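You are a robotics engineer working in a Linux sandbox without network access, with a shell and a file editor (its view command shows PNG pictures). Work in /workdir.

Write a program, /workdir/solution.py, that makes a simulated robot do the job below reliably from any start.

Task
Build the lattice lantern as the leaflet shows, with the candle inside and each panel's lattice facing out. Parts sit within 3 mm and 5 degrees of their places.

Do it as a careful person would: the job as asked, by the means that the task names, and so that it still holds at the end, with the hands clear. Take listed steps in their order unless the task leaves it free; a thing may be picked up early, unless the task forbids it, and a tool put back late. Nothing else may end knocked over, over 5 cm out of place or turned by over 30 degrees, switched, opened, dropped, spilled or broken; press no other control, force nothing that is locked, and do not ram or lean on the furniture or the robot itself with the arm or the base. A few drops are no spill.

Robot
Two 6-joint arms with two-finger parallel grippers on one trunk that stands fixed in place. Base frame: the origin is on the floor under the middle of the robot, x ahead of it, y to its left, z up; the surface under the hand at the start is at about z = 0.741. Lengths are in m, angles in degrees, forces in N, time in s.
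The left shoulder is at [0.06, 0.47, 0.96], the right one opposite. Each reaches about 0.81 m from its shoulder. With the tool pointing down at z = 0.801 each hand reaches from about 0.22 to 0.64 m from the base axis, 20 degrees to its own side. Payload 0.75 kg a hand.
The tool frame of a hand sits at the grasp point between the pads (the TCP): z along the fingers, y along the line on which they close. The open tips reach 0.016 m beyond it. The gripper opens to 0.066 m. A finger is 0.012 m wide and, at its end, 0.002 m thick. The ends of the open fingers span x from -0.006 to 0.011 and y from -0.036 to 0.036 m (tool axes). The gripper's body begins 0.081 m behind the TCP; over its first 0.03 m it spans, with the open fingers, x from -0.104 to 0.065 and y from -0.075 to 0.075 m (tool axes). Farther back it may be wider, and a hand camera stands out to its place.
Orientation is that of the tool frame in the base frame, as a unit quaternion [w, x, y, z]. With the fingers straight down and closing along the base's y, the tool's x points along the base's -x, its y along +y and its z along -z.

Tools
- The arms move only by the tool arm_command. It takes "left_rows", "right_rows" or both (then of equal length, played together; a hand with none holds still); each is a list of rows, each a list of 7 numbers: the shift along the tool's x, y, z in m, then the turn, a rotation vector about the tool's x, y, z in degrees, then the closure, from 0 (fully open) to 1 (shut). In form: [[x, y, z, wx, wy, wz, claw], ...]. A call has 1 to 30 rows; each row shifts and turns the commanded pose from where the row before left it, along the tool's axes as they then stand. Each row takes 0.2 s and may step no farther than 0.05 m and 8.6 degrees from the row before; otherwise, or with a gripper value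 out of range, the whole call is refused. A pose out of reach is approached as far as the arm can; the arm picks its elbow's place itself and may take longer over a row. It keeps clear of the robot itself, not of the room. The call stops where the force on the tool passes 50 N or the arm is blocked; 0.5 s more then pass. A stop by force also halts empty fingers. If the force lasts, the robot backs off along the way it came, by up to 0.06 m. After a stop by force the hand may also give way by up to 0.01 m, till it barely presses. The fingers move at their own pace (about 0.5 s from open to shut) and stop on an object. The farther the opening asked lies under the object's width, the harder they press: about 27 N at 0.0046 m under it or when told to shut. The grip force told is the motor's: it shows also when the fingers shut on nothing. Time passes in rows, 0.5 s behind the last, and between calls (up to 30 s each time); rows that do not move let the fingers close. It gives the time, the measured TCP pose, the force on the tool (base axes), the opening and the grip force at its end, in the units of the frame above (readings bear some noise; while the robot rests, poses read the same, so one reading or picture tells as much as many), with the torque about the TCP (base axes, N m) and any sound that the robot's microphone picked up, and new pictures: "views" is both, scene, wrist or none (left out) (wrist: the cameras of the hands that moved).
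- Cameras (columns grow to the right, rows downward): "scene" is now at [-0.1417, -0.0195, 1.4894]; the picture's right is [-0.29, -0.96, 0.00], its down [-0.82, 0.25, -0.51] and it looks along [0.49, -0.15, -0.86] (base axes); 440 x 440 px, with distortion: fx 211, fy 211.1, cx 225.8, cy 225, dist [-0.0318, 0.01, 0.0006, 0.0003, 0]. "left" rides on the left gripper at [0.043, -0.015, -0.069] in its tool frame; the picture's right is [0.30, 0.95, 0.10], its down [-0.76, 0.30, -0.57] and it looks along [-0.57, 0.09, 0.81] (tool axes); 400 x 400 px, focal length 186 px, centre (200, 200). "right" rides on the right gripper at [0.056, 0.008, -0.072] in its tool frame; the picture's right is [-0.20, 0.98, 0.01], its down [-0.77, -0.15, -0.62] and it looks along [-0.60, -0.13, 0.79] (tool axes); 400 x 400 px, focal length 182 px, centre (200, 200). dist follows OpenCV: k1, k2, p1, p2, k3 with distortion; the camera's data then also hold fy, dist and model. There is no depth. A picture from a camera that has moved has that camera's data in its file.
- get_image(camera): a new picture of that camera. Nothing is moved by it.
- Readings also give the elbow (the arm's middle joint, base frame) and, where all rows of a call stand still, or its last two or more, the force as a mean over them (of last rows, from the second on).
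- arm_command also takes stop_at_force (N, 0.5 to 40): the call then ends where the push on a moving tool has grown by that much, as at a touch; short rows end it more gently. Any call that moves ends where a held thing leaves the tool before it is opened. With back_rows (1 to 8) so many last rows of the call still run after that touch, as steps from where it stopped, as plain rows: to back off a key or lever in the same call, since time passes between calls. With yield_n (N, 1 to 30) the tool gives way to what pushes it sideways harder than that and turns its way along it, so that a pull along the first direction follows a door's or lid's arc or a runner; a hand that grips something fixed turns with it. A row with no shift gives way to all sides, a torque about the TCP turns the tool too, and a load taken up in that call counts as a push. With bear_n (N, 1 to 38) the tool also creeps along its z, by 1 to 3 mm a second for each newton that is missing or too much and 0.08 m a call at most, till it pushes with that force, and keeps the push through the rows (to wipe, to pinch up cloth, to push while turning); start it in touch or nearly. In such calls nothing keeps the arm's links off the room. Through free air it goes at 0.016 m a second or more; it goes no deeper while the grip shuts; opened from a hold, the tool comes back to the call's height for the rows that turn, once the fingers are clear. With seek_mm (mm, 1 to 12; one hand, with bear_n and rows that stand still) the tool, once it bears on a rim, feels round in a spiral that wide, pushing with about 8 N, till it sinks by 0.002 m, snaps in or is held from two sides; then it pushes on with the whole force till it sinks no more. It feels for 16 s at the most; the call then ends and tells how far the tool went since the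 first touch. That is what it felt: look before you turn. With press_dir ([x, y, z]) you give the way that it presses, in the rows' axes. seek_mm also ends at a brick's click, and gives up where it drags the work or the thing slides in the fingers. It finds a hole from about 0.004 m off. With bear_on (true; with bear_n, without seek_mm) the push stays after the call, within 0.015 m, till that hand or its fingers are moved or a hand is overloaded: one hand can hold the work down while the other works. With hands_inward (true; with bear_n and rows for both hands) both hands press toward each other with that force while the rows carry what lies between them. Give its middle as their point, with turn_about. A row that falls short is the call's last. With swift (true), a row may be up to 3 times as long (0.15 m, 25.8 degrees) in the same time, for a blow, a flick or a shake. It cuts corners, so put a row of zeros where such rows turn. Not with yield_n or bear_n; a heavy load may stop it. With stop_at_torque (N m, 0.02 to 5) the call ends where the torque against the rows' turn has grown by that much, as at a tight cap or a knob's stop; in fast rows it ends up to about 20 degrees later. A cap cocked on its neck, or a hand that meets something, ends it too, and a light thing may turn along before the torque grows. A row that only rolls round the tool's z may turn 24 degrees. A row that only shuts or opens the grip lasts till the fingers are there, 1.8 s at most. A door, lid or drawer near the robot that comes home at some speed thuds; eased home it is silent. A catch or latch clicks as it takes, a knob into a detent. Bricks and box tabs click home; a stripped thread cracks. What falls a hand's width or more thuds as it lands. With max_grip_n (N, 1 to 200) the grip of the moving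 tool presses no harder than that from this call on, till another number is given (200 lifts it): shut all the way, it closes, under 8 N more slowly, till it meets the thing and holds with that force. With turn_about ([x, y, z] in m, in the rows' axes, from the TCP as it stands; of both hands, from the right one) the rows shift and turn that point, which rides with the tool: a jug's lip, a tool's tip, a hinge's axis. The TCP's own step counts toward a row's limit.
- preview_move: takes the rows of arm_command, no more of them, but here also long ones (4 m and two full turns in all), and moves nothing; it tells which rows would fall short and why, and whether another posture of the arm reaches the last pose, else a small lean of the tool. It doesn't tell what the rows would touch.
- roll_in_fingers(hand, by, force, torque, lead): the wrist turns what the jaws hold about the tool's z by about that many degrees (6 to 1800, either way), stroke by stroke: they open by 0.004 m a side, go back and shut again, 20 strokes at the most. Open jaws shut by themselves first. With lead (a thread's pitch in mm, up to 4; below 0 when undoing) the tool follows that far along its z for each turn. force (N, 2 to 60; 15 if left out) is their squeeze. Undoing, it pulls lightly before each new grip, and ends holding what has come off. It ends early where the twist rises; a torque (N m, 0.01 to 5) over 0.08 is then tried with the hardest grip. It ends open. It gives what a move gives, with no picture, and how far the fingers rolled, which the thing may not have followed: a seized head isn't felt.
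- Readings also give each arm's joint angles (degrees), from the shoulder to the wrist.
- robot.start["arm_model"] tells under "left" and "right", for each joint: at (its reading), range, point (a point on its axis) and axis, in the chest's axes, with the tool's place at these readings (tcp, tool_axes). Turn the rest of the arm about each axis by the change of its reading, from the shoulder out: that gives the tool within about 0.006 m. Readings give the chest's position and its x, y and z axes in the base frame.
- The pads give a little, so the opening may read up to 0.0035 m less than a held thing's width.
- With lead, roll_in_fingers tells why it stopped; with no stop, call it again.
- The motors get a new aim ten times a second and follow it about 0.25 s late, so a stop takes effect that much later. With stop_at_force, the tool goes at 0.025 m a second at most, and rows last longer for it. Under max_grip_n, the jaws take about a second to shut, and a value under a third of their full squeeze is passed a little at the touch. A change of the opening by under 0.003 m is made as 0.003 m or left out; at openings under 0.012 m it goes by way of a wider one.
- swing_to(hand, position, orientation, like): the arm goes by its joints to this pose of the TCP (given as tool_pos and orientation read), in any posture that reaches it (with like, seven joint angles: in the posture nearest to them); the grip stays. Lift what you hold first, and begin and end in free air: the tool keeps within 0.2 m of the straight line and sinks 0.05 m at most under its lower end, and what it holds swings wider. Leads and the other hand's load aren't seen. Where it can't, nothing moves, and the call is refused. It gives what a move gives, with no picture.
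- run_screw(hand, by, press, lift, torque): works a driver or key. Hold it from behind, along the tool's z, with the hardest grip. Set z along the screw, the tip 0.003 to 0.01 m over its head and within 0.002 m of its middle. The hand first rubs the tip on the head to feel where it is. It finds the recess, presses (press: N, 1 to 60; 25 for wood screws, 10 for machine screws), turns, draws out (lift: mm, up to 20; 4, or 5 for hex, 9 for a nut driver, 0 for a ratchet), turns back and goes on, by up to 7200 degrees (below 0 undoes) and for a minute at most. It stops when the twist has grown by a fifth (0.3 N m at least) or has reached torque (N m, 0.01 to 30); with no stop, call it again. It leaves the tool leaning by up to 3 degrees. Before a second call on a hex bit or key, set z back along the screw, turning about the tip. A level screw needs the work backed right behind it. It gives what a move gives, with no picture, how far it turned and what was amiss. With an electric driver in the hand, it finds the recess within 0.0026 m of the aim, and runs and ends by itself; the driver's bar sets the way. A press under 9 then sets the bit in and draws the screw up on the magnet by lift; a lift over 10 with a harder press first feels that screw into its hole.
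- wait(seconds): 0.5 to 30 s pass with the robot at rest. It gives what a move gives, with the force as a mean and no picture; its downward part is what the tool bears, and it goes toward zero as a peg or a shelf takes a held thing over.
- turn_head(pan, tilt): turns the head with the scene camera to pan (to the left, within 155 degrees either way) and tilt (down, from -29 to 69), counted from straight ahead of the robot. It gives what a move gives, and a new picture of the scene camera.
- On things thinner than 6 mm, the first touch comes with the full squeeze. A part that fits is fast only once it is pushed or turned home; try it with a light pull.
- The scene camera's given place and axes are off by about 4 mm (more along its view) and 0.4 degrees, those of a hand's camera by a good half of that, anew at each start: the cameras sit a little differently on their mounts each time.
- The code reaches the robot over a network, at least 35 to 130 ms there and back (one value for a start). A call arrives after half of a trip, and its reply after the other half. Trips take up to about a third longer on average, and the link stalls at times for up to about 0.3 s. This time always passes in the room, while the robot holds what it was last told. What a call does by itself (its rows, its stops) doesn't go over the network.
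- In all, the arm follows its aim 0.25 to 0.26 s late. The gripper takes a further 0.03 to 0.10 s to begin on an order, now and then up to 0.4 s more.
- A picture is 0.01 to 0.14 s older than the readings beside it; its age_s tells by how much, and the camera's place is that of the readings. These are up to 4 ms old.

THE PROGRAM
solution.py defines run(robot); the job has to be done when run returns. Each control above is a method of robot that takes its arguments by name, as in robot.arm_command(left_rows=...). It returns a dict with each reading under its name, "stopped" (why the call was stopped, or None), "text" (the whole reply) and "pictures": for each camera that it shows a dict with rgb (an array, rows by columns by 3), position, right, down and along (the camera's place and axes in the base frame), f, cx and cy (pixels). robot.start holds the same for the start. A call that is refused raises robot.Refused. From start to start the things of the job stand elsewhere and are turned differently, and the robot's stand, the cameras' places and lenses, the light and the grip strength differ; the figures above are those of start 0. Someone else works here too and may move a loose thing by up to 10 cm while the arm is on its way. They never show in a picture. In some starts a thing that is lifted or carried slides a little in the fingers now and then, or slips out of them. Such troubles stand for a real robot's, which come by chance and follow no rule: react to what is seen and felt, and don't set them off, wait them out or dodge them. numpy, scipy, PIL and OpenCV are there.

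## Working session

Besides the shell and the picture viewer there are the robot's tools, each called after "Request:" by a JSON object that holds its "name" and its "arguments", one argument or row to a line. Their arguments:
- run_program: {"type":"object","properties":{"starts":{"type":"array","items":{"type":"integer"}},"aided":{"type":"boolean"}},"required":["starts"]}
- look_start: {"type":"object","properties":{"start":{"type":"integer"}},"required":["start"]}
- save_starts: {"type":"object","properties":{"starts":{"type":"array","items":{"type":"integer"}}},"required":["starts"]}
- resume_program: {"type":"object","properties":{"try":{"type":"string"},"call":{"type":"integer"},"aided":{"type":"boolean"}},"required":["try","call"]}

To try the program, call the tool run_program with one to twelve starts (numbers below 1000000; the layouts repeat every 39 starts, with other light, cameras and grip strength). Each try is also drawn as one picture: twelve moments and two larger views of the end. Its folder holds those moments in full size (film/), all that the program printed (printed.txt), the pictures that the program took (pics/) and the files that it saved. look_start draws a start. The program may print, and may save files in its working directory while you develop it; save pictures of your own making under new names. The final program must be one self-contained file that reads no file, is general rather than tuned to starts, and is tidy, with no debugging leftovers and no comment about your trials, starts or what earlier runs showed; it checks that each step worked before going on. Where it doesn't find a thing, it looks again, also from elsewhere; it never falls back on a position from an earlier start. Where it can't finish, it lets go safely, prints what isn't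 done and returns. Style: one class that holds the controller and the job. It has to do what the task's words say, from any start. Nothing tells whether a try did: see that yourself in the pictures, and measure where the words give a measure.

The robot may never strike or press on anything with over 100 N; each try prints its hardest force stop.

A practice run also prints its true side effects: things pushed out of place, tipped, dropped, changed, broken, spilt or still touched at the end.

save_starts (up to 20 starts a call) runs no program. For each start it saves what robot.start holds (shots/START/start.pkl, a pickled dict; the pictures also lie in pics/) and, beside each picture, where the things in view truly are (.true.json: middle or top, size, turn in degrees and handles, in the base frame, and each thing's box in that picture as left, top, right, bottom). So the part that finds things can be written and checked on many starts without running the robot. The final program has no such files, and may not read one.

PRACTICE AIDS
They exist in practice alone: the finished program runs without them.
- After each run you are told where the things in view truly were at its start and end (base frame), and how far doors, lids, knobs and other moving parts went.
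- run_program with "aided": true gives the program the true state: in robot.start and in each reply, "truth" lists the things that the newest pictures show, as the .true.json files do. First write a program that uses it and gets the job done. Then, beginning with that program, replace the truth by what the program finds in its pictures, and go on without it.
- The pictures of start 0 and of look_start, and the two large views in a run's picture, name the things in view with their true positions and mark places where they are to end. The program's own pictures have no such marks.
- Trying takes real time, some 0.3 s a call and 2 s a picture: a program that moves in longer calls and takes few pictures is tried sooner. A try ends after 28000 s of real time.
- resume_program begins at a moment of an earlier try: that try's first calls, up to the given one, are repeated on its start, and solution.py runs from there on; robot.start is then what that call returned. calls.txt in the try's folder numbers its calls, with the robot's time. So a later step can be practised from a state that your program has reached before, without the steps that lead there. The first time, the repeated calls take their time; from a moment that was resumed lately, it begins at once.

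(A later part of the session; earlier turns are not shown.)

```bash
cd /workdir; cat src/c_move.py
```

```text
    # ------------------------------------------------------------------------ moving

    def follow(self, arm, path, pace=0.03):
        """Moves on from the last aim through joint readings, taking up each joint's dead band where it turns back."""
        commands = [arm.aim + SAG + arm.slack]
        for joints in path:
            change = joints - arm.aim
            arm.slack = np.where(abs(change) > 0.015 * DEG, np.sign(change) * FRICTION, arm.slack)
            for command in (arm.aim + SAG + arm.slack, joints + SAG + arm.slack):
                tools = links(np.linspace(commands[-1], command, 9))[-1]
                steps = between(tools[:-1], tools[1:]).reshape(8, 2, 3)
                count = int(np.ceil(8 * (length(steps) / [pace, 7 * DEG]).max() - 1e-6))
                commands.extend(np.linspace(commands[-1], command, count + 1)[1:])
            arm.aim = joints
        tools = links(np.array(commands + 3 * commands[-1:]))[-1]
        self.send(arm, between(tools[:-1], tools[1:]))

    def send(self, arm, steps):
        rows = np.column_stack([steps[:, :3], steps[:, 3:] / DEG, np.full(len(steps), arm.closure)]).tolist()
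        for first in range(0, len(rows), 30):
            reply = self.robot.arm_command(**{f"{arm.name}_rows": rows[first:first + 30]})
            self.read(reply)
            if reply["stopped"]:
                arm.aim, arm.slack = arm.joints, -SAG
                raise RuntimeError(f"the {arm.name} arm was stopped: {reply['stopped']}")

    def set_opening(self, arm, opening):
        closure = float(np.clip(1 - opening / FULL_OPENING, 0, 1))
        if closure != arm.closure:
            arm.closure = closure
            self.send(arm, np.zeros((5, 6)))

    def glide(self, arm, tools, pace=0.012, catch_up=0.75):
        """Moves the tool in straight lines through these poses, making up this share of what it has lagged.

        Without catching up, the push stays bounded while the tool touches something.
        """
        arm.aim = arm.aim + catch_up * (arm.joints - arm.aim)
        last, path = self.tool(arm, arm.aim), []
        for tool in np.reshape(tools, (-1, 4, 4)):
            step = between(last, tool)
            shares = np.linspace(0, 1, int(length(step[:3]) / pace) + 2)[1:, None]
            path.extend(self.solve(arm, last @ twist(shares * step)))
            last = tool
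        if abs(np.diff([arm.joints] + path, axis=0)).max() > 40 * DEG:
            raise RuntimeError(f"the {arm.name} arm cannot follow a straight line here")
        self.follow(arm, np.clip(path, LOWEST - 4 * DEG, HIGHEST + 3 * DEG), pace * 1.5)

    def settle(self, arm, tool, point, tolerance):
        """Corrects the tool's pose till a point of the room that rides with it is near enough, or it is blocked."""
        riding, lag = apply(inverse(tool), point[None]), 0
        for attempt in range(12):
            self.glide(arm, tool)
            error = apply(self.tool(arm), riding)[0] - point
            lag += error * (attempt > 0)
            if length(error * [1, 1, 0.6]) < tolerance * 1.12 ** attempt or length(lag) > 0.012:
                return

    def obstacles(self, arm=None, skip=()):
        """Boxes that an arm must keep clear of: the resting parts, the trunk and the other arm."""
        boxes = [(self.pose(part), bounds) for part in self.located() for bounds in self.hulls(part)
                 if part not in skip and (not part.arm or arm and part.arm is not arm)]
        if arm:
            boxes += self.arm_boxes(self.other(arm), self.other(arm).joints)
        return boxes + [(shift(), TRUNK)]

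    def arm_boxes(self, arm, joints):
        frames, span = arm.stand @ links(joints + arm.offsets), arm.opening / MM
        hand = HAND_BOXES + [box(60, 58 + span, -81, -20), box(38, 38 + span, -20, 16)]
        return [(frames[-1], bounds) for bounds in hand] + [(frames[3], box(380, 90, -45, 45, x=150))]

    @staticmethod
    def on_map(values, points):
        """Values of a map of the table top under these points."""
        cells = (points[..., 1::-1] - [GRID_Y[0], GRID_X[0]]) / CELL
        return lookup(values, cells.clip(0, np.array(GRID[::-1]) - 1))

    def room_gaps(self, centres, radii):
        """Least distance of each set of balls from the table and the foreign things on it."""
        low, tall = np.moveaxis(self.on_map(self.room.distances, centres), -1, 0)
        height = centres[..., Z] - self.table
        low, tall = np.maximum(low, height - 0.08), np.maximum(tall + 0.25 * height, height - 0.31)
        return (np.minimum(height, np.minimum(low, tall)) - radii).min(-1)

    def clearance(self, arm, joints, hand, obstacles, load=None):
        """Least distance of the forearm, the hand and its load from everything, for each posture."""
        frames = [arm.stand @ frame for frame in links(joints + arm.offsets)]
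        centres, radii = hand
        if load:
            carried = apply(load.local, np.vstack([box_points(bounds, 0.025) for bounds in self.hulls(load)]))
            centres, radii = np.vstack([centres, carried]), np.r_[radii, np.zeros(len(carried))]
        forearm = np.linspace(0.1, FOREARM, 5)[:, None] * [1, 0, 0]
        centres = np.concatenate([apply(frames[-1], centres), apply(frames[3], forearm)], -2)
        radii = np.r_[radii, np.full(len(forearm), 0.045)]
        return np.minimum(gaps(centres, radii, obstacles), self.room_gaps(centres, radii))

    def travel(self, arm, *goals):
        """Brings the arm to the first of these postures to which there is a free way."""
        for goal in goals:
            if abs(goal - arm.joints).max() < 0.5 * DEG:
                return
            spare, way = self.way_to(arm, goal)
            if spare > (-0.012 if goal is goals[-1] else -0.005):
                arm.aim = arm.joints
                self.follow(arm, way)
                return
        raise RuntimeError(f"the {arm.name} arm finds no free way")

    def way_to(self, arm, goal):
        """The shortest of some ways that keeps clear of everything, or else the clearest: its room to spare, and it."""
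        start, home, up = arm.joints, self.parked(arm), np.array([0, -DEG, 0, 0, 0, 0])
        ways = [[]] + [[start + up * a, goal + up * b] for a, b in itertools.product((2, 8, 16, 28), repeat=2)]
        ways += [[start + up * rise, home, goal + up * rise] for rise in (0, 10, 25)]
        ways += [[end + up * 12 + self.random.normal(0, 12 * DEG, 6) for end in (start, goal)] for _ in range(60)]
        hand, obstacles, best = hand_balls(arm.opening), self.obstacles(arm), (-np.inf, None)
        for way in ways:
            corners = [start, *(np.clip(via, LOWEST, HIGHEST) for via in way), goal]
            path = np.vstack([np.linspace(a, b, int(abs((b - a) * [3, 3, 2, 1, 1.5, 1]).max() / (5 * DEG)) + 2)
                              for a, b in zip(corners, corners[1:])])
            gap, tips = self.clearance(arm, path, hand, obstacles, arm.part), self.tool(arm, path)[:, :3, 3]
            needed = np.minimum(*(gap[end] - 3 * MM + 0.15 * length(tips - tips[end]) for end in (0, -1)))
            spare = (gap - needed.clip(None, 0.025)).min()
            if spare > best[0]:
                best = spare, corners[1:]
            if spare >= 0:
                break
        return best

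    def parked(self, arm):
        return solve_links(shift(0.3, -0.05 * SIDE[arm.name], 0.12) @ DOWN)

    def park(self, arm):
        if abs(arm.joints - self.parked(arm)).max() > 4 * DEG:
            self.travel(arm, self.parked(arm))

    # ------------------------------------------------------------------------ looking

    def look(self, arm, leave=()):
        reply = self.robot.get_image(camera=arm.name)
        return self.observe(arm, reply["pictures"][arm.name], leave)

    def aim_camera(self, arm, points, distance, earlier=(), postures=(), keep_out=()):
        """Brings a free hand's camera to where it sees these points well.

        It avoids the directions of earlier pictures, earlier postures, and extra boxes.
        """
        target = points.mean(0)
        headings, tilts, rolls, factors = combinations(np.arange(0, 360, 20) * DEG, np.array([15, 32, 48, 62, 76]) * DEG,
                                                       np.arange(0, 360, 45) * DEG, [1, 1.25, 1.6, 2.1, 2.8])
        eyes = shift(*target) @ turn(Z, headings) @ turn(Y, tilts) @ DOWN @ turn(Z, rolls) @ shift(z=-distance * factors)
        joints = self.solve(arm, eyes @ turn(Y, 17 * DEG) @ shift(*-arm.mount[:3, 3]))
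        costs = 0.3 * strain(joints) + 4 * np.log(factors) + (tilts / DEG - 42) ** 2 / 900 + 0.1 * length(joints - arm.joints)
        for picture in earlier:
            toward = (target - picture.eye[:3, 3]) / length(target - picture.eye[:3, 3])
            costs += 3 * np.exp(-(length(eyes[:, :3, Z] - toward) / 0.7) ** 2)
        for posture in postures:
            costs += 3 * np.exp(-length((joints - posture) * [2, 2, 2, 1.5, 1.5, 0.7]) ** 2 / 2)
        order, obstacles, best = np.argsort(costs)[:np.isfinite(costs).sum()], self.obstacles(arm) + list(keep_out), []
        for first in range(0, len(order), 250):
            batch = order[first:first + 250]
            best.extend(batch[self.clearance(arm, joints[batch], hand_balls(FULL_OPENING), obstacles) > 0.02])
            if len(best) > 120:
                break
        if not best:
            raise RuntimeError(f"the {arm.name} hand finds no place to look from")
        other = self.other(arm)
        starts, ends = np.tile(points, (len(best), 1)), np.repeat(eyes[best, :3, 3], len(points), 0)
        blocked = np.any([hidden(starts, ends, pose, boxes)
                          for pose, boxes in self.screens() + [(self.tool(other), hand_boxes(other.opening))]], 0)
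        self.travel(arm, *joints[best][np.argsort(costs[best] + 8 * blocked.reshape(len(best), -1).mean(1))[:30:3]])
        self.set_opening(arm, FULL_OPENING)

    def outline(self, parts, most=60):
        """Some points of the room along the edges of these parts."""
        return thinned(np.vstack([self.edges_of(part, self.pose(part))[:, :3] for part in parts]), most)

    def nearest_arm(self, point):
        return min(self.arms, key=lambda arm: length(point - arm.shoulder[:3, 3]))

    def look_from_head(self):
        """Raises the hands clear of whatever may stand near them, parks them and takes the scene picture."""
        for arm in sorted(self.arms, key=lambda arm: -self.tool(arm)[Z, 3]):
            rise = self.table + 0.26 - self.tool(arm)[Z, 3]
            if rise > 0:
                self.travel(arm, self.solve(arm, shift(z=rise) @ self.tool(arm)).clip(LOWEST, HIGHEST))
            self.park(arm)
        return self.picture(self.head, self.robot.get_image(camera="scene")["pictures"]["scene"])

    def map_room(self, picture):
        """Maps the table top, the low foreign things on it and the leaflets that stand behind them."""
        colour, bare, known = self.segment(picture)
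        bare = self.table_map(picture, bare) > 0.6
        known = cv2.dilate(self.table_map(picture, known), np.ones((5, 5))) > 0
        top = cv2.erode(hulls_of(bare, 2000), np.ones((5, 5)))
        foreign = ~bare & ~known
        tall = hulls_of(foreign & (self.table_map(picture, colour)[..., 1] > 0.25) & (GRID_X[:, None] > 0.57), 300)
        low = cv2.morphologyEx(foreign * top, cv2.MORPH_OPEN, np.ones((5, 5)))
        self.room = Record(distances=np.dstack([distance_from(low), distance_from(tall)]),
                           free=distance_from(1 - top * (1 - low) * (1 - tall)))

    # ------------------------------------------------------------------------ planning

    def jaws(self, kind):
        """Opening with which the fingers pass over this kind of part."""
        return min((HANDLING[kind].width * self.scale + HANDLING[kind].spare) * MM, FULL_OPENING)

    def mouth(self, kind):
        """Height over its seat at which this kind of part first meets the lantern."""
        return HANDLING[kind].ledges[0][0] * MM * self.scale

    def lift(self, part):
        """How far a part is raised when it is picked."""
        return self.mouth(part.kind) + HOVER if part.parent is self.base else LIFT

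    def grasps(self, part):
        """A part's grasps and their costs; of a held part, the nearest one gives way to the true one."""
        tools, costs = grasps(part.kind, self.scale)
        if part.arm:
            tools[nearest(inverse(part.local), tools)] = inverse(part.local)
        return tools, costs

    def access(self, part, poses, rise, obstacles=None, skew=0.0):
        """Cost, by pose, arm and grasp, of holding a part there, of raising it and of drawing the hand back."""
        tools, costs = self.grasps(part)
        hand = hand_balls(self.jaws(part.kind), FINE if rise else 0.03)
        tools, table = poses[:, None] @ tools, []
        if skew:
            tools, costs = skewed(tools, skew, self.jaws(part.kind)), costs + abs(skew) / (3 * DEG)
        for arm in self.arms:
            joints = self.solve(arm, np.array([tools, tools @ shift(z=-STAND_OFF), shift(z=rise) @ tools]))
            cost = costs + strain(joints).max(0)
            cost[np.ptp(joints, axis=0).max(-1) > 90 * DEG] = np.inf
            for index, possible in enumerate(np.isfinite(cost)):
                if obstacles and possible.any():
                    gap = np.minimum(*(self.clearance(arm, stage[index, possible], hand, obstacles) for stage in joints[:2]))
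                    cost[index, possible] += np.where(gap > MM, 2 * (1 - gap / (6 * MM)).clip(0), np.inf)
            table.append(cost)
        return np.stack(table, 1)

    def pickings(self, part):
        """Cost, by skew, arm and grasp, of picking a resting part."""
        others = self.obstacles(skip=[part])
        return np.vstack([self.access(part, self.pose(part)[None], self.lift(part), others, skew)
                          for skew in SKEWS[:1 if part.parent else None]])

    def sharing(self, kind):
        """Cost, for each pair of grasps, of both hands holding the part at once."""
        if kind not in self.shared:
            tools, opening = grasps(kind, self.scale)[0], self.jaws(kind)
            centres, radii = hand_balls(opening)
            balls = apply(tools, centres)
            gap = np.array([[(length(first[:, None] - second) - radii - radii[:, None]).min() if apart else 0
                             for second, apart in zip(balls, length(balls.mean(1) - first.mean(0)) > 0.09)]
                            for first in balls])
            self.shared[kind] = np.where(gap > 0.022, 0.04 / gap.clip(0.01), np.inf)
        return self.shared[kind]

    def passes(self, part):
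        """Cost, for each pair of a left and a right grasp, of handing a part over, and the best pose for it."""
        others = self.obstacles(skip=[part])
        in_air = 0.3 * self.access(part, MEETINGS, 0, others)
        in_air[gaps(apply(MEETINGS, box_points(self.hulls(part)[-1], 0.02)), np.zeros(1), others) < 0.02] = np.inf
        pairs = in_air[:, 0, :, None] + in_air[:, 1, None, :]
        return pairs.min(0) + self.sharing(part.kind) + PASSING, pairs.argmin(0)

    def routes(self, part, seats):
        """Cheapest way to bring a part to each seat, passing it between the hands as needed.

        A route has a cost, the pose on the base, the skew of the first grasp, and legs: an arm, a grasp,
        and the pose in the air at which that arm takes the part over (None for the first).
        """
        tools, rise, others = self.grasps(part)[0], self.mouth(part.kind) + HOVER, self.obstacles(skip=[part])
        if part.arm:
            held = np.full((1, 2, len(tools)), np.inf)
            held[0, self.arms.index(part.arm), nearest(inverse(part.local), tools)] = 0
        else:
            held = 0.5 * self.pickings(part)
        stages, givers, routes = [held.min(0)], [], []
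        for seat in seats:
            goals = self.pose(self.base) @ seat
            at_goals = self.access(part, goals, rise, others)
            if part.kind == "panel":
                at_goals = np.minimum(at_goals, self.access(part, goals @ shift(z=SLIDE), rise - SLIDE, others) + 3)
            if part.kind != "candle" and not givers and (stages[0] + at_goals).min() > held.min() + at_goals.min() + PASSING:
                pairs, meetings = self.passes(part)
                for _ in range(5):
                    totals = np.array([stages[-1][1] + pairs, stages[-1][0] + pairs.T])
                    stages.append(totals.min(-1))
                    givers.append(totals.argmin(-1))
            totals = np.array(stages)[:, None] + at_goals
            stage, goal, hand, grasp = np.unravel_index(totals.argmin(), totals.shape)
            legs = []
            for giver in givers[:stage][::-1]:
                given = giver[hand, grasp]
                legs.append((self.arms[hand], tools[grasp], MEETINGS[meetings[(given, grasp) if hand else (grasp, given)]]))
                hand, grasp = 1 - hand, given
            legs.append((self.arms[hand], tools[grasp], None))
            routes.append(Record(part=part, cost=totals.min(), seat=seat[goal], legs=legs[::-1],
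                                 skew=SKEWS[held[:, hand, grasp].argmin()]))
        return routes

    def next_route(self, parts):
        """Pairs like parts with the free seats at the least cost, and gives the hardest of these routes."""
        seats = self.seats(parts[0].kind)
        routes = [self.routes(part, seats) for part in parts]
        costs = np.array([[route.cost for route in row] for row in routes]).clip(0, 100)
        costs[costs.min(1) == 100] += 3 * costs.min(0)
        chosen = [routes[row][column] for row, column in zip(*linear_sum_assignment(costs))]
        return max((route for route in chosen if route.cost < 100), key=lambda route: route.cost, default=None)

    def seats(self, kind):
        """The free seats for this kind of part: for each, the poses on the base that fill it."""
        if kind == "candle":
            seats = (shift(z=17) @ turn(Z, np.arange(12) * 30 * DEG))[None]
        elif kind == "post":
            seats = QUARTERS[:, None] @ shift(-PITCH, -PITCH, 10)
        elif kind == "panel":
            seats = QUARTERS[:, None] @ shift(0, PITCH, 22)
        elif kind == "rail":
            seats = QUARTERS[:, None] @ shift(0, PITCH, 132) @ QUARTERS[::2]
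        else:
            seats = QUARTERS[:2, None] @ shift(z=136) @ QUARTERS[::2]
        seats[..., :3, 3] *= MM * self.scale
        for part in self.parts:
            if part.fitted and part.kind == kind:
                seats = seats[length(seats[:, 0, :3, 3] - part.local[:3, 3]) > 0.02]
            if part.fitted and part.kind == "rail" and kind in ("rail", "handle"):
                seats = seats[(abs(seats[:, 0, :3, X] @ part.local[:3, X]) > 0.7) == (kind == "rail")]
        return seats

    def margin(self, part, poses, obstacles):
        """Distance of a part, at poses on the table, from obstacles, foreign things and the table's edge."""
        points = apply(poses, box_points(self.hulls(part)[0], 0.025))
        return np.minimum(gaps(points, np.zeros(1), obstacles), self.on_map(self.room.free, points).min(-1) + 0.01)

    def can_slide(self, stand, places, obstacles):
        """Tells to which places a stand can slide straight, without nearing the obstacles too much."""
        pose, free = self.pose(stand), np.ones(len(places), bool)
        least, moves = min(self.margin(stand, pose[None], obstacles)[0] - MM, 0.012), between(pose, places)
        for share in np.linspace(1, 0.1, 10):
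            if free.any():
                free[free] = self.margin(stand, pose @ twist(share * moves[free]), obstacles) > least
        return free

    def effort(self, stand, poses):
        """How hard the hands would find the base's seats, or the rack's panels, with it at each pose."""
        if stand is self.base:
            work = [(self.all_of(kind)[-1], seat[0], self.mouth(kind) + HOVER)
                    for kind in ("candle", "post", "panel") for seat in self.seats(kind)]
        else:
            work = [(part, part.local, LIFT) for part in self.family(stand)[1:]]
        total = 0
        for part, local, rise in work:
            far = [part in self.located() and arm is not self.nearest_arm(self.middle(part)) for arm in self.arms]
            passing = np.multiply(far, 30 if part.kind == "candle" else PASSING)
            costs = self.access(part, poses @ local, rise).min(-1)
            total += (costs + 0.2 * costs ** 2 + passing).min(-1).clip(0, 40)
        return total

    def better_place(self, stand):
        """A slide of the base or the rack that makes the work much easier, if there is one.

        It has an arm, a grasp, the poses on its way and the loose parts that lie in that way.
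        """
        pose, loose = self.pose(stand), []
        if stand is self.base:
            x, y, yaws = combinations(*[np.linspace(-0.28, 0.28, 29)] * 2, np.linspace(-45, 45, 7) * DEG)
            places = shift(x, y) @ pose @ turn(Z, yaws)
            loose = [part for part in self.located() if part not in self.stands and not (part.parent or part.arm)
                     and self.pickings(part).min() < 12]
        else:
            x, y, yaws = combinations(*[np.linspace(-0.036, 0.036, 7)] * 2, np.linspace(-23, 23, 7) * DEG)
            places = (shift(x, y, self.table) @ stand.home @ turn(Z, yaws))[np.hypot(x, y) < 0.039]
        places = places[self.can_slide(stand, places, self.obstacles(skip=self.family(stand) + loose))]
        if not len(places):
            return None
        places = places[np.argsort(length(places[:, :2, 3] - HANDY_PLACE))]
        places = np.vstack([thinned(places[:350], 100), thinned(places[350:1500], 60)])
        moves, fixed = between(pose, places), self.obstacles(skip=self.family(stand) + loose)
        passable = [self.can_slide(stand, places, [(self.pose(part), self.hulls(part)[0])]) for part in loose]
        gains = (self.effort(stand, pose[None]) - self.effort(stand, places) - 10 * length(moves[:, :3])
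                 - length(moves[:, 3:]) - 100 * (0.04 - self.margin(stand, places, fixed))
                 - sum(CLEARING * ~free for free in passable))
        for index in np.argsort(-gains)[:min(20, (gains > WORTH_SLIDING).sum())]:
            way = pose @ twist(np.linspace(0, moves[index], int(length(moves[index] / spread(25, 15))) + 2))
            in_way = [part for part, free in zip(loose, passable) if not free[index]]
            costs = self.access(stand, way, FINE, self.obstacles(skip=[stand] + in_way)).mean(0)
            if costs.min() < 7.5:
                costs += [[5 * bool(arm.part)] for arm in self.arms]
                hand, grasp = np.unravel_index(costs.argmin(), costs.shape)
                return Record(arm=self.arms[hand], grasp=self.grasps(stand)[0][grasp], way=way, in_way=in_way)
        return None
```

```bash
cd /workdir; cat src/d_job.py
```

```text
    # ------------------------------------------------------------------------ finding the parts

    def rests(self, part):
        """The poses in which a part can lie on the table, at the origin."""
        corners = box_points(self.hulls(part)[0], 1), box_points(self.hulls(part)[-1], 1)
        turned = [(rest, apply(rest, np.vstack(corners))) for rest in RESTS.get(part.kind, QUARTERS[:1])]
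        return [shift(*-points[:, :2].mean(0), -points[:, Z].min()) @ rest for rest, points in turned]

    def adopt(self, picture, part):
        """Takes a lost part's place from a picture, if it shows there."""
        rests = self.rests(part)[:None if part.fallen else 1]
        score, local, growth = max((self.detect(picture, part, rest) for rest in rests), key=lambda found: found[0])
        if score > 0.08:
            part.local, part.home, part.misses, part.sightings = local, local, 0, 0
            self.doubt(part.states, np.sqrt(np.diag(self.on_table(part, 10, 4))), afresh=True)
            if self.covariance[1, 1] > 0.025 ** 2:
                self.correct(np.eye(len(self.covariance))[1] * growth)
                self.covariance[1, 1] = 0.02 ** 2
        return score > 0.08

    @staticmethod
    def on_table(part, sliding, turning):
        """Covariance, in a part's own axes, of so many small moves on the table."""
        moves = np.kron(np.eye(2), part.local[:3, :3].T) * ON_TABLE * np.repeat([sliding, turning], 3)
        return moves @ moves.T

    def find(self, part, by_head):
        """Searches the table for a part: with the head, if that is still worth trying, then with the hands."""
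        overview = self.look_from_head()
        part.local = part.parent = None
        for member in self.family(part):
            member.facing *= member.fitted
        if not (by_head and self.adopt(overview, part)):
            places = [(x, y) for y in (0.12, -0.12, 0.36, -0.4) for x in (0.55, 0.3)]
            for x, y in places if part.last_seen is None else [part.last_seen] + places:
                target = np.array([x, y, self.table])
                arm = self.free_arm(target)
                self.aim_camera(arm, target[None], 0.3, keep_out=self.low_air())
                if self.adopt(self.look(arm), part):
                    break
            else:
                part.decoys = []
                raise RuntimeError(f"{part.name} is nowhere to be seen")
        self.map_room(overview)

    def low_air(self):
        """The layer over the table in which parts may stand, as an obstacle."""
        return [(shift(z=self.table), box(2000, 2000, 0, 165))]

    def free_arm(self, point):
        """The empty hand that is nearest to a point, with the other one out of its way."""
        arm = self.nearest_arm(point)
        if arm.part:
            arm = self.other(arm)
        self.park(self.other(arm))
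        return arm

    def survey(self):
        """Finds the parts and calibrates both arms on them."""
        roots = [part for part in self.parts if not part.parent]
        for part in roots:
            part.local = None
        for arm in self.arms:
            home = arm.shoulder @ links(self.parked(arm))[-1]
            self.read(self.robot.swing_to(hand=arm.name, position=home[:3, 3].tolist(), orientation=[0, 0, 1, 0]))
            self.doubt(arm.states, ARM_ERRORS, afresh=True)
            arm.slack = np.zeros(6)
        picture = self.look_from_head()
        roots = [part for part in roots if self.adopt(picture, part) or part in self.stands]
        self.map_room(picture)
        for stand in self.stands:
            if stand.local is None:
                self.find(stand, by_head=False)
        for arm in self.arms:
            near = sorted(roots, key=lambda part: length(self.middle(part) - arm.shoulder[:3, 3]))[:4]
            self.park(self.other(arm))
            postures = []
            for part in [self.base, *near, self.base, *near[1:], self.base]:
                self.aim_camera(arm, self.outline(self.family(part), 25), 0.26, (), postures, self.low_air())
                picture = self.look(arm)
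                if not part.sightings:
                    self.track(picture, part)
                postures.append(arm.joints)
            if self.base.misses:
                raise RuntimeError(f"the {arm.name} hand's pictures do not agree with each other")
        self.surveyed = True

    def confirm(self, root, pictures):
        """Raises if the pictures show that a thing on the table, with all it carries, has been moved."""
        sights = [sight for sight in (self.sight(picture, self.family(root)) for picture in pictures) if len(sight[2]) > 25]
        if sights and self.align(sights, np.pad(self.on_table(root, 1, 1), (0, 1)))[1] < CONVINCING:
            root.misses = MISSES
            raise RuntimeError(f"{root.name} is not where it was")

    def measure(self, root):
        """Measures a thing on the table from two sides, and seeks it if it is gone; gives the pictures."""
        for _ in range(4):
            sought = root.local is None or root.misses >= MISSES
            if sought:
                self.find(root, by_head=len(root.decoys) < 2)
            arm, pictures = self.free_arm(self.middle(root)), []
            for _ in range(2):
                self.aim_camera(arm, self.outline(self.family(root)[1:] or [root]), 0.17, pictures)
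                pictures.append(self.look(arm, self.family(root)))
            turns = LIKENESSES[root.kind] if sought and root.kind in LIKENESSES else QUARTERS[:1]
            if self.refit(root, pictures, self.on_table(root, 5, 5), turns) > CONVINCING:
                self.track(pictures[-1], root)
                if not root.misses:
                    root.decoys = []
                    return pictures
            elif sought:
                root.decoys.append(self.middle(root)[:2])
            root.misses = MISSES
        raise RuntimeError(f"{root.name} cannot be made out")

    def inspect(self, parts):
        """Measures resting parts of one family, and looks from more sides till it is clear how they face."""
        root = parts[0].parent or parts[0]
        pictures = self.measure(root)
        arm = pictures[0].camera
        for _ in range(6):
            for part in parts:
                if not self.is_read(part):
                    part.facing = np.zeros(2)
                    turns = QUARTERS if part.kind == "post" else QUARTERS[:1]
                    if not part.parent or self.refit(part, pictures, np.diag(PLAY[root.kind] ** 2), turns) > CONVINCING:
                        for picture in pictures:
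                            self.read_faces(picture, part)
            unread = [part for part in parts if not self.is_read(part)]
            if not unread:
                return
            self.aim_camera(arm, self.outline(unread[:1]), 0.17, pictures)
            pictures.append(self.look(arm, unread))
        if len(unread) == len(parts):
            raise RuntimeError(f"it cannot be told which way {unread[0].name} faces")

    # ------------------------------------------------------------------------ gripping

    def holds(self, arm, part):
        return abs(arm.opening + MM - HANDLING[part.kind].width * MM * self.scale) < 3 * MM

    def grip(self, arm, part, grasp, skew=0.0):
        """Brings the open hand over a part and shuts it; gives the grasp that it has truly got."""
        def tool(back=0.0):
            return skewed(self.pose(part) @ grasp, skew, self.jaws(part.kind)) @ shift(z=-back)

        self.set_opening(arm, max(self.jaws(part.kind), 0 if part.arm else 0.04))
        self.travel(arm, self.solve(arm, tool(STAND_OFF)))
        if part.arm:
            self.measure_held(part)
        else:
            root = part.parent or part
            self.doubt(root.states, np.sqrt(np.diag(self.on_table(root, 1, 1))))
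            self.confirm(root, [self.look(arm)])
        self.set_opening(arm, self.jaws(part.kind))
        for back, tolerance in ((25, 2), (8, 2), (0, 0.8)):
            self.settle(arm, tool(back * MM), (tool() @ PINCH)[:3, 3], tolerance * MM)
        missed = between(tool() @ PINCH, self.tool(arm) @ PINCH)
        if length(missed[:3]) < 4 * MM:
            self.set_opening(arm, 0)
            if self.holds(arm, part):
                missed = between(self.pose(part) @ grasp @ PINCH, self.tool(arm) @ PINCH)
                return grasp @ PINCH @ twist(missed * [1, 0, 1, 0, 1, 0]) @ inverse(PINCH)
        self.let_go(arm, part.kind)
        raise RuntimeError(f"the {arm.name} hand has missed {part.name}")

    def attach(self, arm, part, grasp):
        part.arm, part.parent, part.local, part.fitted, arm.part = arm, None, inverse(grasp), False, part
        self.doubt(part.states, spread(1.5, 1.5), afresh=True)

    def let_go(self, arm, kind):
        """Opens the fingers a little and draws the hand back along them."""
        arm.part = None
        self.set_opening(arm, self.jaws(kind))
        self.glide(arm, self.tool(arm) @ shift(z=-STAND_OFF))

    def check_hold(self, arm):
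        """Raises, and marks the part as lost, if it has left the fingers."""
        part = arm.part
        if part and not self.holds(arm, part):
            arm.part = None
            self.lose(part)
            raise RuntimeError(f"{part.name} has slipped out of the fingers")

    def lose(self, part):
        part.fitted, part.fallen, part.last_seen = False, True, self.middle(part)[:2]
        part.arm = part.parent = part.local = None

    def pick(self, arm, part, grasp, skew):
        stand, lift = part.parent, self.lift(part)
        self.park(self.other(arm))
        self.attach(arm, part, self.grip(arm, part, grasp, skew))
        if stand:
            self.doubt(stand.states, 2 * ON_TABLE)
        self.glide(arm, shift(z=lift) @ self.tool(arm))
        self.check_hold(arm)

    def measure_held(self, part):
        """Measures, with both hands' cameras, how a part sits in the fingers; gives the pictures."""
        self.check_hold(part.arm)
        pictures = [self.look(arm, [part]) for arm in (self.other(part.arm), part.arm)]
        for slip in (3, 10):
            moves = adjoint(inverse(part.local) @ PINCH) * spread((slip, 0.6, slip), (1, slip, 1))
            score, part.misses = self.refit(part, pictures, moves @ moves.T), 0
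            self.track(pictures[0], part)
            if score > CONVINCING and not part.misses:
                break
        if score <= CONVINCING:
            raise RuntimeError(f"{part.name} cannot be made out in the fingers")
        self.track(pictures[1], part)
        return pictures

    def hand_over(self, part, taker, grasp, meeting):
        giver = part.arm
        self.park(taker)
        self.travel(giver, self.solve(giver, meeting @ inverse(part.local)))
        self.aim_camera(taker, self.outline([part]), 0.17)
        self.measure_held(part)
        self.attach(taker, part, self.grip(taker, part, grasp))
        self.let_go(giver, part.kind)
        self.check_hold(taker)

    def set_down(self, part, keep_out=()):
        """Puts a held part on a free place of the table, lying if the grasp allows it."""
        arm, others = part.arm, self.obstacles(skip=[part]) + list(keep_out)
        self.park(self.other(arm))
        x, y, yaws = combinations(np.arange(0.24, 0.6, 0.03), SIDE[arm.name] * np.arange(-0.1, 0.6, 0.03),
                                  np.arange(12) * 30 * DEG)
        rests = self.rests(part)[:1] + [shift()] * (part.kind in FACES)
        places = np.vstack([shift(x, y, self.table) @ turn(Z, yaws) @ rest for rest in rests])
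        tools = places @ inverse(part.local)
        joints = self.solve(arm, np.array([tools, shift(z=LIFT) @ tools @ shift(z=-STAND_OFF)]))
        costs = (strain(joints).max(0) + 0.2 * length(joints[0] - arm.joints) + 5 * length(places[:, :2, 3] - HANDY_PLACE)
                 - 300 * self.margin(part, places, others) + 10 * (np.arange(len(places)) >= len(x)))
        hand = hand_balls(self.jaws(part.kind))
        usable = (index for batch in np.array_split(np.argsort(costs)[:np.isfinite(costs).sum()], 20) if len(batch)
                  for index in batch[self.clearance(arm, joints[0, batch], hand, others) > 0])
        place = places[next(usable, costs.argmin())]
        self.travel(arm, self.solve(arm, shift(z=LIFT) @ place @ inverse(part.local)))
        for height in (0.01, -MM):
            self.glide(arm, shift(z=height) @ place @ inverse(part.local))
        part.arm, part.local = None, shift(z=-self.table) @ place
        self.doubt(part.states, np.sqrt(np.diag(self.on_table(part, 3, 3))), afresh=True)
        self.let_go(arm, part.kind)

    def put_aside(self, part, keep_out):
        self.measure(part)
        costs = self.pickings(part)
        if np.isinf(costs.min()):
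            raise RuntimeError(f"{part.name} cannot be taken out of the way")
        skew, hand, grasp = np.unravel_index(costs.argmin(), costs.shape)
        self.pick(self.arms[hand], part, self.grasps(part)[0][grasp], SKEWS[skew])
        self.set_down(part, keep_out)

    def slide(self, stand):
        """Slides the base or the rack to a better place, or clears the way for that; tells whether there is one."""
        move = self.better_place(stand)
        if move and move.arm.part:
            self.set_down(move.arm.part)
        elif move and move.in_way:
            self.put_aside(move.in_way[0], [(pose, self.hulls(stand)[0]) for pose in move.way])
        elif move:
            self.drag(stand, move.arm, move.grasp, move.way[1:])
        return bool(move)

    def drag(self, stand, arm, grasp, way):
        self.park(self.other(arm))
        grasp, start = self.grip(arm, stand, grasp), self.pose(stand)
        try:
            for pose in way:
                self.glide(arm, pose @ grasp, 0.006)
                if not self.holds(arm, stand):
                    raise RuntimeError(f"{stand.name} has slipped out of the fingers")
        finally:
            stand.local = stand.local @ twist(between(start, self.tool(arm) @ inverse(grasp)) * (ON_TABLE > 0))
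            self.doubt(stand.states, 4 * ON_TABLE)
            self.let_go(arm, stand.kind)
        self.measure(stand)

    # ------------------------------------------------------------------------ fitting

    def above(self, part, heights):
        """Poses of a part at these heights over its seat."""
        return self.pose(self.base) @ part.seat @ shift(z=heights)

    def offset(self, part):
        return between(self.above(part, 0), self.pose(part))

    def lower(self, part, heights, pace=0.012, catch_up=0.75):
        self.glide(part.arm, self.above(part, heights) @ inverse(part.local), pace, catch_up)

    def watch(self, part):
        """Measures a held part against the lantern."""
        self.doubt(self.base.states, ON_TABLE)
        pictures = self.measure_held(part)
        self.confirm(self.base, pictures)
        return pictures

    def pass_ledge(self, part, ledge, aside):
        """Tries once to lower a part past heights at which it can catch; if it lands on a rim, it is raised again.

        The aim lies this far aside. Gives how far off the part has landed, or None if it is in.
        """
        aims = self.above(part, ledge[[0, 0, -1]] + np.array([4, 1, -5.5]) * MM) @ shift(*aside)
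        self.settle(part.arm, aims[0] @ inverse(part.local), aims[0, :3, 3], 0.8 * MM)
        self.glide(part.arm, aims[1:] @ inverse(part.local), 2 * MM)
        landing = self.offset(part)
        if landing[Z] < ledge[-1] - ENTERED:
            self.watch(part)
            if self.offset(part)[Z] < ledge[-1] - ENTERED:
                return None
        self.lower(part, ledge[0] + 7 * MM, catch_up=0)
        self.watch(part)
        return landing[:2]

    def sink(self, part):
        """Lowers a part into its seat, ledge by ledge and stage by stage, as far as the fingers have room."""
        arm, depths = part.arm, np.linspace(0, 1.5 * SLIDE * (part.kind == "panel"), 7)
        room = self.clearance(arm, self.solve(arm, self.above(part, depths) @ inverse(part.local)),
                              hand_balls(self.jaws(part.kind), FINE), self.obstacles(arm))
        depth, aside, misses, snags = depths[room.clip(None, 5 * MM).argmax()], np.zeros(2), 0, 0
        ledges = np.array(HANDLING[part.kind].ledges) * MM * self.scale
        while (height := self.offset(part)[Z]) > depth + (1.5 + 0.5 * snags) * MM:
            if misses >= 12 or snags >= 5:
                raise RuntimeError(f"{part.name} does not go into its seat")
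            ahead = ledges[height > ledges[:, -1] - ENTERED]
            if len(ahead):
                landing = self.pass_ledge(part, ahead[0], aside)
                if landing is not None:
                    misses += 1
                    aside = self.random.normal(-0.3 * landing.clip(-2 * MM, 2 * MM), 0.12 * MM * min(misses, 7))
                continue
            aim = max(height - 0.02, depth - (1.5 + 2 * snags) * MM)
            self.lower(part, aim, 4 * MM, catch_up=0.75 * (height < ledges.min() - 0.015))
            stuck = self.offset(part)[Z] > max(aim, depth) + 6 * MM
            snags += stuck or aim < depth
            if stuck:
                self.lower(part, self.offset(part)[Z] + 3 * MM, catch_up=0)
                self.watch(part)

    def insert(self, part):
        """Brings a held part over its seat, lowers it in under the other hand's camera and lets it go."""
        arm, helper, mouth = part.arm, self.other(part.arm), self.mouth(part.kind)
        self.park(helper)
        self.travel(arm, self.solve(arm, self.above(part, mouth + HOVER) @ inverse(part.local)))
        swept = self.solve(arm, self.above(part, np.linspace(0, mouth, 3)) @ inverse(part.local))
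        rim = box_points(self.hulls(part)[0] * [1, 1, 0], 0.02)
        self.aim_camera(helper, thinned(np.vstack(apply(self.above(part, mouth + np.array([MM, 0.014])), rim)), 40),
                        0.11 + 0.4 * np.ptp(rim[:, X]), postures=part.watched_from,
                        keep_out=[item for joints in swept for item in self.arm_boxes(arm, joints)])
        part.watched_from.append(helper.joints)
        self.watch(part)
        try:
            self.lower(part, mouth + 7 * MM)
            self.watch(part)
            self.sink(part)
        except RuntimeError:
            if arm.part:
                self.lower(part, mouth + HOVER, catch_up=0)
            raise
        part.arm, part.parent, part.local = None, self.base, part.seat.copy()
        self.doubt(part.states, PLAY["base"], afresh=True)
        self.let_go(arm, part.kind)
        self.doubt(self.base.states, 2 * ON_TABLE)
        self.check_seat(part, [self.look(camera, [part]) for camera in (helper, arm)])

    def check_seat(self, part, pictures):
        """Measures whether a part sits in its seat, and looks from more sides before it says no."""
        for _ in range(3):
            seen = self.refit(part, pictures, np.diag(PLAY["base"] ** 2)) > CONVINCING
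            error = between(part.seat, part.local) * [part.kind != "panel", 1, 1, 1, 1, part.kind != "candle"]
            part.fitted = bool(seen and length(error[:3]) < 3 * MM and length(error[3:]) < 4 * DEG)
            if part.fitted:
                part.local = part.seat @ twist(error.clip(-SEATED, SEATED))
                self.doubt(part.states, SEATED, afresh=True)
                return
            arm = self.free_arm(self.middle(part))
            self.aim_camera(arm, self.outline([part]), 0.17, pictures)
            pictures = pictures[-2:] + [self.look(arm, [part])]
        if not seen:
            self.lose(part)
        raise RuntimeError(f"{part.name} does not sit in its seat")

    # ------------------------------------------------------------------------ the job

    def undone(self):
        """The parts that are still to be fitted, in the leaflet's order."""
        return [part for kind in ORDER for part in self.all_of(kind) if not part.fitted]

    def fit_next(self):
        """Fits one more part, or makes room for it."""
        for arm in self.arms:
            self.check_hold(arm)
        for stand in self.stands:
            if (stand.local is None or stand.misses >= MISSES) and (stand is self.base or self.family(stand)[1:]):
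                self.measure(stand)
        if not self.family(self.base)[1:] and self.slides < 8 and self.slide(self.base):
            self.slides += 1
            return
        parts = [arm.part for arm in self.arms if arm.part]
        if not parts:
            parts = [part for part in self.undone() if part.kind == self.undone()[0].kind]
            parts = [part for part in parts if part.parent is None or part.parent is self.base][:1] or parts
            self.inspect(parts)
            if parts[0].parent and parts[0].parent.kind == "rack":
                self.slide(parts[0].parent)
        route = self.next_route([part for part in parts if self.is_read(part)])
        if not route:
            raise RuntimeError(f"{parts[0].name} cannot be brought to a seat")
        part, part.seat = route.part, route.seat
        for arm, grasp, meeting in route.legs:
            if meeting is not None:
                self.hand_over(part, arm, grasp, meeting)
            elif not part.arm:
                self.pick(arm, part, grasp, route.skew)
        self.insert(part)

    def attempt(self, step, *arguments):
        """Runs a step and tells whether it worked."""
        try:
            step(*arguments)
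        except (RuntimeError, self.robot.Refused) as trouble:
            print(f"Trouble: {trouble}")
            return False
        return True

    def build(self):
        troubles = 0
        while self.undone() and troubles < PATIENCE:
            troubles += not self.attempt(self.fit_next if self.surveyed else self.survey)
        for arm in self.arms:
            if self.attempt(self.check_hold, arm) and arm.part:
                self.attempt(self.set_down, arm.part)
        for arm in self.arms:
            self.attempt(self.park, arm)
        if self.undone():
            print("Not fitted:", ", ".join(part.name for part in self.undone()))


def run(robot):
    LanternBuilder(robot).build()
```

```bash
cd /workdir/dev; cat wrap.py; cat sol_dev.py; cat ed.py; cat fake.py; cat rl.py; cat vw.py; cat sm.sh; cp sol_dev.py ../solution.py
```

```text
import os; os.environ['OMP_NUM_THREADS']=os.environ['OPENBLAS_NUM_THREADS']='1'
import pickle,time,traceback,shutil,glob
from lantern import *
from guard import watchdog
cv2.setNumThreads(1)
np.set_printoptions(precision=1,suppress=True,linewidth=200)
U=1/spread(1,1)
class Proxy:
    def __init__(s,r): s.r=r; s.start=r.start; s.Refused=r.Refused; s.n=0; s.f=open('calls.pkl','wb'); s.log=open('log.txt','w',buffering=1); s.last=r.start
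    def __getattr__(s,k):
        def f(**kw):
            r=getattr(s.r,k)(**kw); s.n+=1; s.last=r
            pickle.dump((s.n,k,kw,{**r,'pictures':{c:{a:b for a,b in p.items() if a!='rgb'} for c,p in r['pictures'].items()}}),s.f); s.f.flush()
            if r.get('stopped') or any(w in r['text'] for w in('out of reach','short','sound','thud','click','itself')):
                s.say('   !!',k,r.get('stopped'),[l[:200] for l in r['text'].split('\n') if not l.startswith(('left_','right_','chest','head','clock'))])
            return r
        return f
    def say(s,*a): print(s.n,*a,file=s.log)
def state(b): return {k:v for k,v in b.__dict__.items() if k not in('robot','cur')}
class Dev(LanternBuilder):
    cur=None
    def say(s,*a): s.robot.say(*a)
    def dump(s,name,full=False): pickle.dump({k:v for k,v in state(s).items() if full or k not in('room','shared')},open(f'st/{name}.pkl','wb'))
    def observe(s,arm,shot,leave=()):
        s.dump('%03d'%s.robot.n); p=super().observe(arm,shot,leave); m=[f'{q.name}:{q.misses}' for q in s.parts if q.misses and q.name in s.__dict__.setdefault('miss',[])]; s.miss=[]
        if m: s.say('   missed',arm.name,*m)
        return p
    def track(s,pic,p):
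        m=p.misses; r=super().track(pic,p)
        if p.misses>m: s.__dict__.setdefault('miss',[]).append(p.name)
        return r
    def fit_next(s):
        s.dump('step%03d'%s.robot.n,True); s.say('=== step',s.undone()[0].kind,'cpu=%.0f'%time.process_time(),'s=%.4f z=%.4f'%(s.scale,s.table)); return super().fit_next()
    def detect(s,pic,p,*a):
        r=super().detect(pic,p,*a); s.say('  detect',p.name,pic.camera.name,'%.2f'%r[0],None if r[1] is None else r[1][:2,3]*1000); return r
    def refit(s,p,pics,*d):
        a=p.local; r=super().refit(p,pics,*d); s.say('  refit',p.name,'%.2f'%r,between(a,p.local)*U); return r
    def align(s,*a):
        r=super().align(*a); s.lastscore=r[1]; return r
    def confirm(s,root,pics):
        s.lastscore=9
        try: return super().confirm(root,pics)
        finally: P=s.pose(root); s.say('   confirm',root.name,'%.2f'%s.lastscore,P[:2,3]*1000,'%.1f'%np.degrees(np.arctan2(P[1,0],P[0,0])),*(['now',between(s.above(s.cur,0),s.pose(s.cur))*U] if s.cur else []))
    def grip(s,arm,p,g,skew=0.):
        s.say(' pass' if p.arm else ' pick',p.name,arm.name,'tilt %.0f'%np.degrees(np.arccos(-g[2,2])),(g@PINCH)[:3,3]*1000,'skew %.0f'%(skew/DEG))
        r=super().grip(arm,p,g,skew); s.say('  closed w=%.1f'%(arm.opening*1000),between(s.pose(p)@g,s.tool(arm))*U); return r
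    def better_place(s,p):
        r=super().better_place(p)
        if r: s.say(' slide',p.name,r.arm.name,s.pose(p)[:2,3]*1000,r.way[-1][:2,3]*1000,'%.0f'%(between(s.pose(p),r.way[-1])[5]/DEG),[q.name for q in r.in_way])
        return r
    def set_down(s,p,*a):
        super().set_down(p,*a); s.say(' set down',p.name,p.local[:2,3]*1000)
    def insert(s,p):
        s.say(' insert',p.name,p.arm.name,p.seat[:3,3]*1000); s.cur=p
        try: return super().insert(p)
        finally: s.cur=None
    def check_seat(s,p,pics):
        s.say(' check',p.name); super().check_seat(p,pics); s.say(' placed',p.name)
    def pass_ledge(s,p,ledge,drift):
        r=super().pass_ledge(p,ledge,drift); s.pecks+=1; s.say('      peck',round(ledge[0]/s.scale*1000),'drift',-drift*1000,'IN' if r is None else r*1000); return r
    def sink(s,p):
        s.pecks=0
        try: return super().sink(p)
        finally: s.say('  PECKS',p.kind,s.pecks)
    def lower(s,p,h,*a,**k):
        super().lower(p,h,*a,**k); s.say('      low ','%.1f'%(h*1000),s.offset(p)*U)
def run(robot,B=Dev,limit=3000,resume=None):
    watchdog(limit); os.makedirs('st',exist_ok=True); shutil.copy('/workdir/dev/lantern.py','lantern_used.txt'); px=Proxy(robot)
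    if robot.start['clock']>1:
        b=B.__new__(B); b.__dict__.update(pickle.load(open(resume,'rb'))); b.robot=px; px.n=int(resume.split('step')[-1][:-4])
    else: b=B(px)
    import lantern; lantern.print=lambda *a:(px.say('PRINT',*a),print(px.n,*a,flush=True))
    try: b.build()
    except Exception: px.say(traceback.format_exc()); print(traceback.format_exc()[-600:])
    b.dump('end',True); px.say('END fitted',sum(p.fitted for p in b.parts),'cpu %.0f'%time.process_time()); print('fitted',sum(p.fitted for p in b.parts))
import sys; sys.path.insert(0,'/workdir/dev')
import wrap
def run(robot): wrap.run(robot,limit=6000)
import glob
def sub(old,new):
    hits=[f for f in sorted(glob.glob('/workdir/src/[a-z]_*.py')) if old in open(f).read()]
    assert len(hits)==1 and open(hits[0]).read().count(old)==1,(hits,old[:80])
    s=open(hits[0]).read(); open(hits[0],'w').write(s.replace(old,new)); build()
def redef(new):
    """Replace the def(s) of the same name and indentation."""
    import re
    new=new.strip('\n')+'\n'; ind=re.match(' *',new).group(); name=re.search(r'def (\w+)\(',new).group(1)
    pat=re.compile(r'^%sdef %s\(.*\n(?:(?:%s .*)?\n)*'%(ind,name,ind),re.M)
    for f in sorted(glob.glob('/workdir/src/[a-z]_*.py')):
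        s=open(f).read(); m=pat.search(s)
        if m:
            tail=len(m.group())-len(m.group().rstrip('\n'))
            open(f,'w').write(s[:m.start()]+new+'\n'*(tail-1)+s[m.end():]); return build()
    raise KeyError(name)
def undef(name,ind='    '):
    redef(ind+'def %s(): XX'%name); sub(ind+'def %s(): XX\n\n'%name+('' if ind else '\n'),'')
def build(): open('/workdir/dev/lantern.py','w').write(''.join(open(f).read() for f in sorted(glob.glob('/workdir/src/[a-z]_*.py'))))
# kinematic stand-in, only to catch coding errors
from u9 import *
import wrap
class Fake:
    Refused=ValueError
    def __init__(s,st,b): s.start=st; s.b=b; s.q={a.name:b.parked(a) for a in b.arms}; s.c={h:q+SAG for h,q in s.q.items()}; s.w={h:.066 for h in SIDE}; s.kind='post'; s.n=0
    def reply(s):
        r={'stopped':None,'text':'','pictures':{},'clock':0}; s.n+=1
        for h,q in s.q.items():
            T=shift(.06,.47*SIDE[h],.96)@links(q)[-1]; m=-SIDE[h]
            r.update({h+'_tool_pos':T[:3,3],h+'_orientation':np.roll(Rotation.from_matrix(T[:3,:3]).as_quat(),1),h+'_width':s.w[h],h+'_joint angles':np.insert(q*[m,1,1,m,1,m]/DEG,2,0)})
        return r
    def arm_command(s,**k):
        (h,rows),=k.items(); h=h[:-5]
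        for r in np.array(rows):
            assert length(r[:3])<.05 and length(r[3:6])<8.6,r
            s.c[h]=solve_links(links(s.c[h])[-1]@twist(np.r_[r[:3],r[3:6]*DEG])); s.q[h]=s.q[h].clip(s.c[h]-SAG-FRICTION,s.c[h]-SAG+FRICTION)
        s.w[h]=.066*(1-r[6]) or HANDLING[s.kind].width*MM*s.b.scale-MM
        return s.reply()
class Blind(wrap.Dev):
    def dump(s,*a): pass
    def look(s,arm,leave=()): return Record(eye=s.eye(arm),camera=arm)
    def track(s,*a): return True
    def refit(s,*a): return 1
    def read_faces(s,*a): pass
    def confirm(s,*a): pass
    def grip(s,arm,p,*g): s.robot.r.kind=p.kind; return super().grip(arm,p,*g)
if __name__=='__main__':
    os.makedirs('/tmp/f',exist_ok=True); os.chdir('/tmp/f'); b=world(int(sys.argv[1]),Blind); b.robot=wrap.Proxy(Fake(b.robot.start,b)); b.build(); print(b.robot.n,time.process_time())
from wrap import *
from util import save,grid
from PIL import Image
def calls(run):
    f=open(f'/workdir/runs/{run}/calls.pkl','rb'); L=[]
    while True:
        try: L.append(pickle.load(f))
        except Exception: return L
def st(run,n,B=LanternBuilder):
    b=B.__new__(B); b.__dict__.update(pickle.load(open(f'/workdir/runs/{run}/st/{n if isinstance(n,str) else "%03d"%n}.pkl','rb')))
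    for a in b.arms: a.states=np.r_[a.stand_states,a.offset_states,a.mount_states]
    return b
def plot(series,xr,yr,w=500,h=330,title=''):
    im=np.full((h,w,3),255,np.uint8); f=lambda x,y:(int((x-xr[0])/(xr[1]-xr[0])*w),int(h-(y-yr[0])/(yr[1]-yr[0])*h))
    for r,ax in((xr,0),(yr,1)):
        s=10**np.floor(np.log10((r[1]-r[0])/3)); s*=2 if (r[1]-r[0])/s>12 else 1
        for v in np.arange(np.ceil(r[0]/s),r[1]/s)*s:
            a,b=(f(v,yr[0]),f(v,yr[1])) if ax==0 else (f(xr[0],v),f(xr[1],v)); cv2.line(im,a,b,(150,)*3 if abs(v)<1e-9 else (225,)*3); cv2.putText(im,'%g'%round(v,4),(a[0]+1,a[1]-2),0,.35,(0,0,0))
    for (x,y),c in zip(series,[(220,0,0),(0,0,220),(0,150,0),(200,130,0)]):
        for p in zip(x,y): cv2.circle(im,f(*np.clip(p,-1e4,1e4)),1,c,-1)
    cv2.putText(im,title,(40,14),0,.5,(0,0,0)); return im
def shots(run):
    L=[(n,kw['camera'],r['pictures'][kw['camera']]) for n,k,kw,r in calls(run) if k=='get_image']
    F=sorted((f for f in glob.glob(f'/workdir/runs/{run}/pics/*.png')),key=lambda f:int(os.path.basename(f).split('_')[0]))[-len(L):]
    return {n:(c,p,f) for (n,c,p),f in zip(L,F)}
def shot(S,n): c,p,f=S[n]; assert c in f; return {**p,'rgb':np.array(Image.open(f).convert('RGB'))}
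def overlay(b,pic,k=1,parts=None):
    im=cv2.resize(pic.rgb.clip(0,255).astype(np.uint8),None,fx=k,fy=k,interpolation=cv2.INTER_CUBIC)
    for p in b.located() if parts is None else parts:
        _,v,e=b.sight(pic,[p])
        for u in trace(pic,v,e)[0][::2]:
            x,y=((u+.5)*k-.5).round().astype(int); im[y,x]=(255,0,255) if p.misses else (0,255,255)
    return im
def view(run,ns,k=1,cols=3,raw=False):
    S=shots(run); ims=[]
    for n in ns:
        n=min(S,key=lambda m:abs(m-n)); c=S[n][0]; s=shot(S,n)
        if c=='scene': im=cv2.resize(s['rgb'][40:280,90:400],(int(400*k),int(400*k)),interpolation=cv2.INTER_CUBIC)
        else: b=st(run,n); im=overlay(b,b.picture(b.arms[c=='right'],s),k,[] if raw else None)
        cv2.putText(im,f'{n} {c}',(4,14),0,.5,(255,255,0)); ims.append(im)
    save('a',grid(ims,min(cols,len(ims))))
from rl import *
import sys
view(sys.argv[1],[int(a) for a in sys.argv[3:] if a!='raw'],float(sys.argv[2]),raw='raw' in sys.argv)
cd /workdir/runs; for d in $1_*; do echo ${d#*_} $(grep PECKS $d/log.txt | awk '{printf "%s%s ",substr($3,1,2),$4}') $(grep -c ' pass ' $d/log.txt)p $(grep ' slide' $d/log.txt | awk '{printf "%s ",$3}') $(tail -1 $d/log.txt); done
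```

```bash
cd /workdir/dev; time timeout 280 python fake.py 7 | tail -15; ls ../runs/018_start19 ../runs/017_start22
```

```text
297 30.035634464
../runs/017_start22:
calls.txt
film
film.png
pics
printed.txt
solution.py

../runs/018_start19:
calls.pkl
calls.txt
film
film.png
lantern_used.txt
log.txt
pics
printed.txt
solution.py
st
real	0m30.331s
user	0m29.782s
sys	0m0.319s
```

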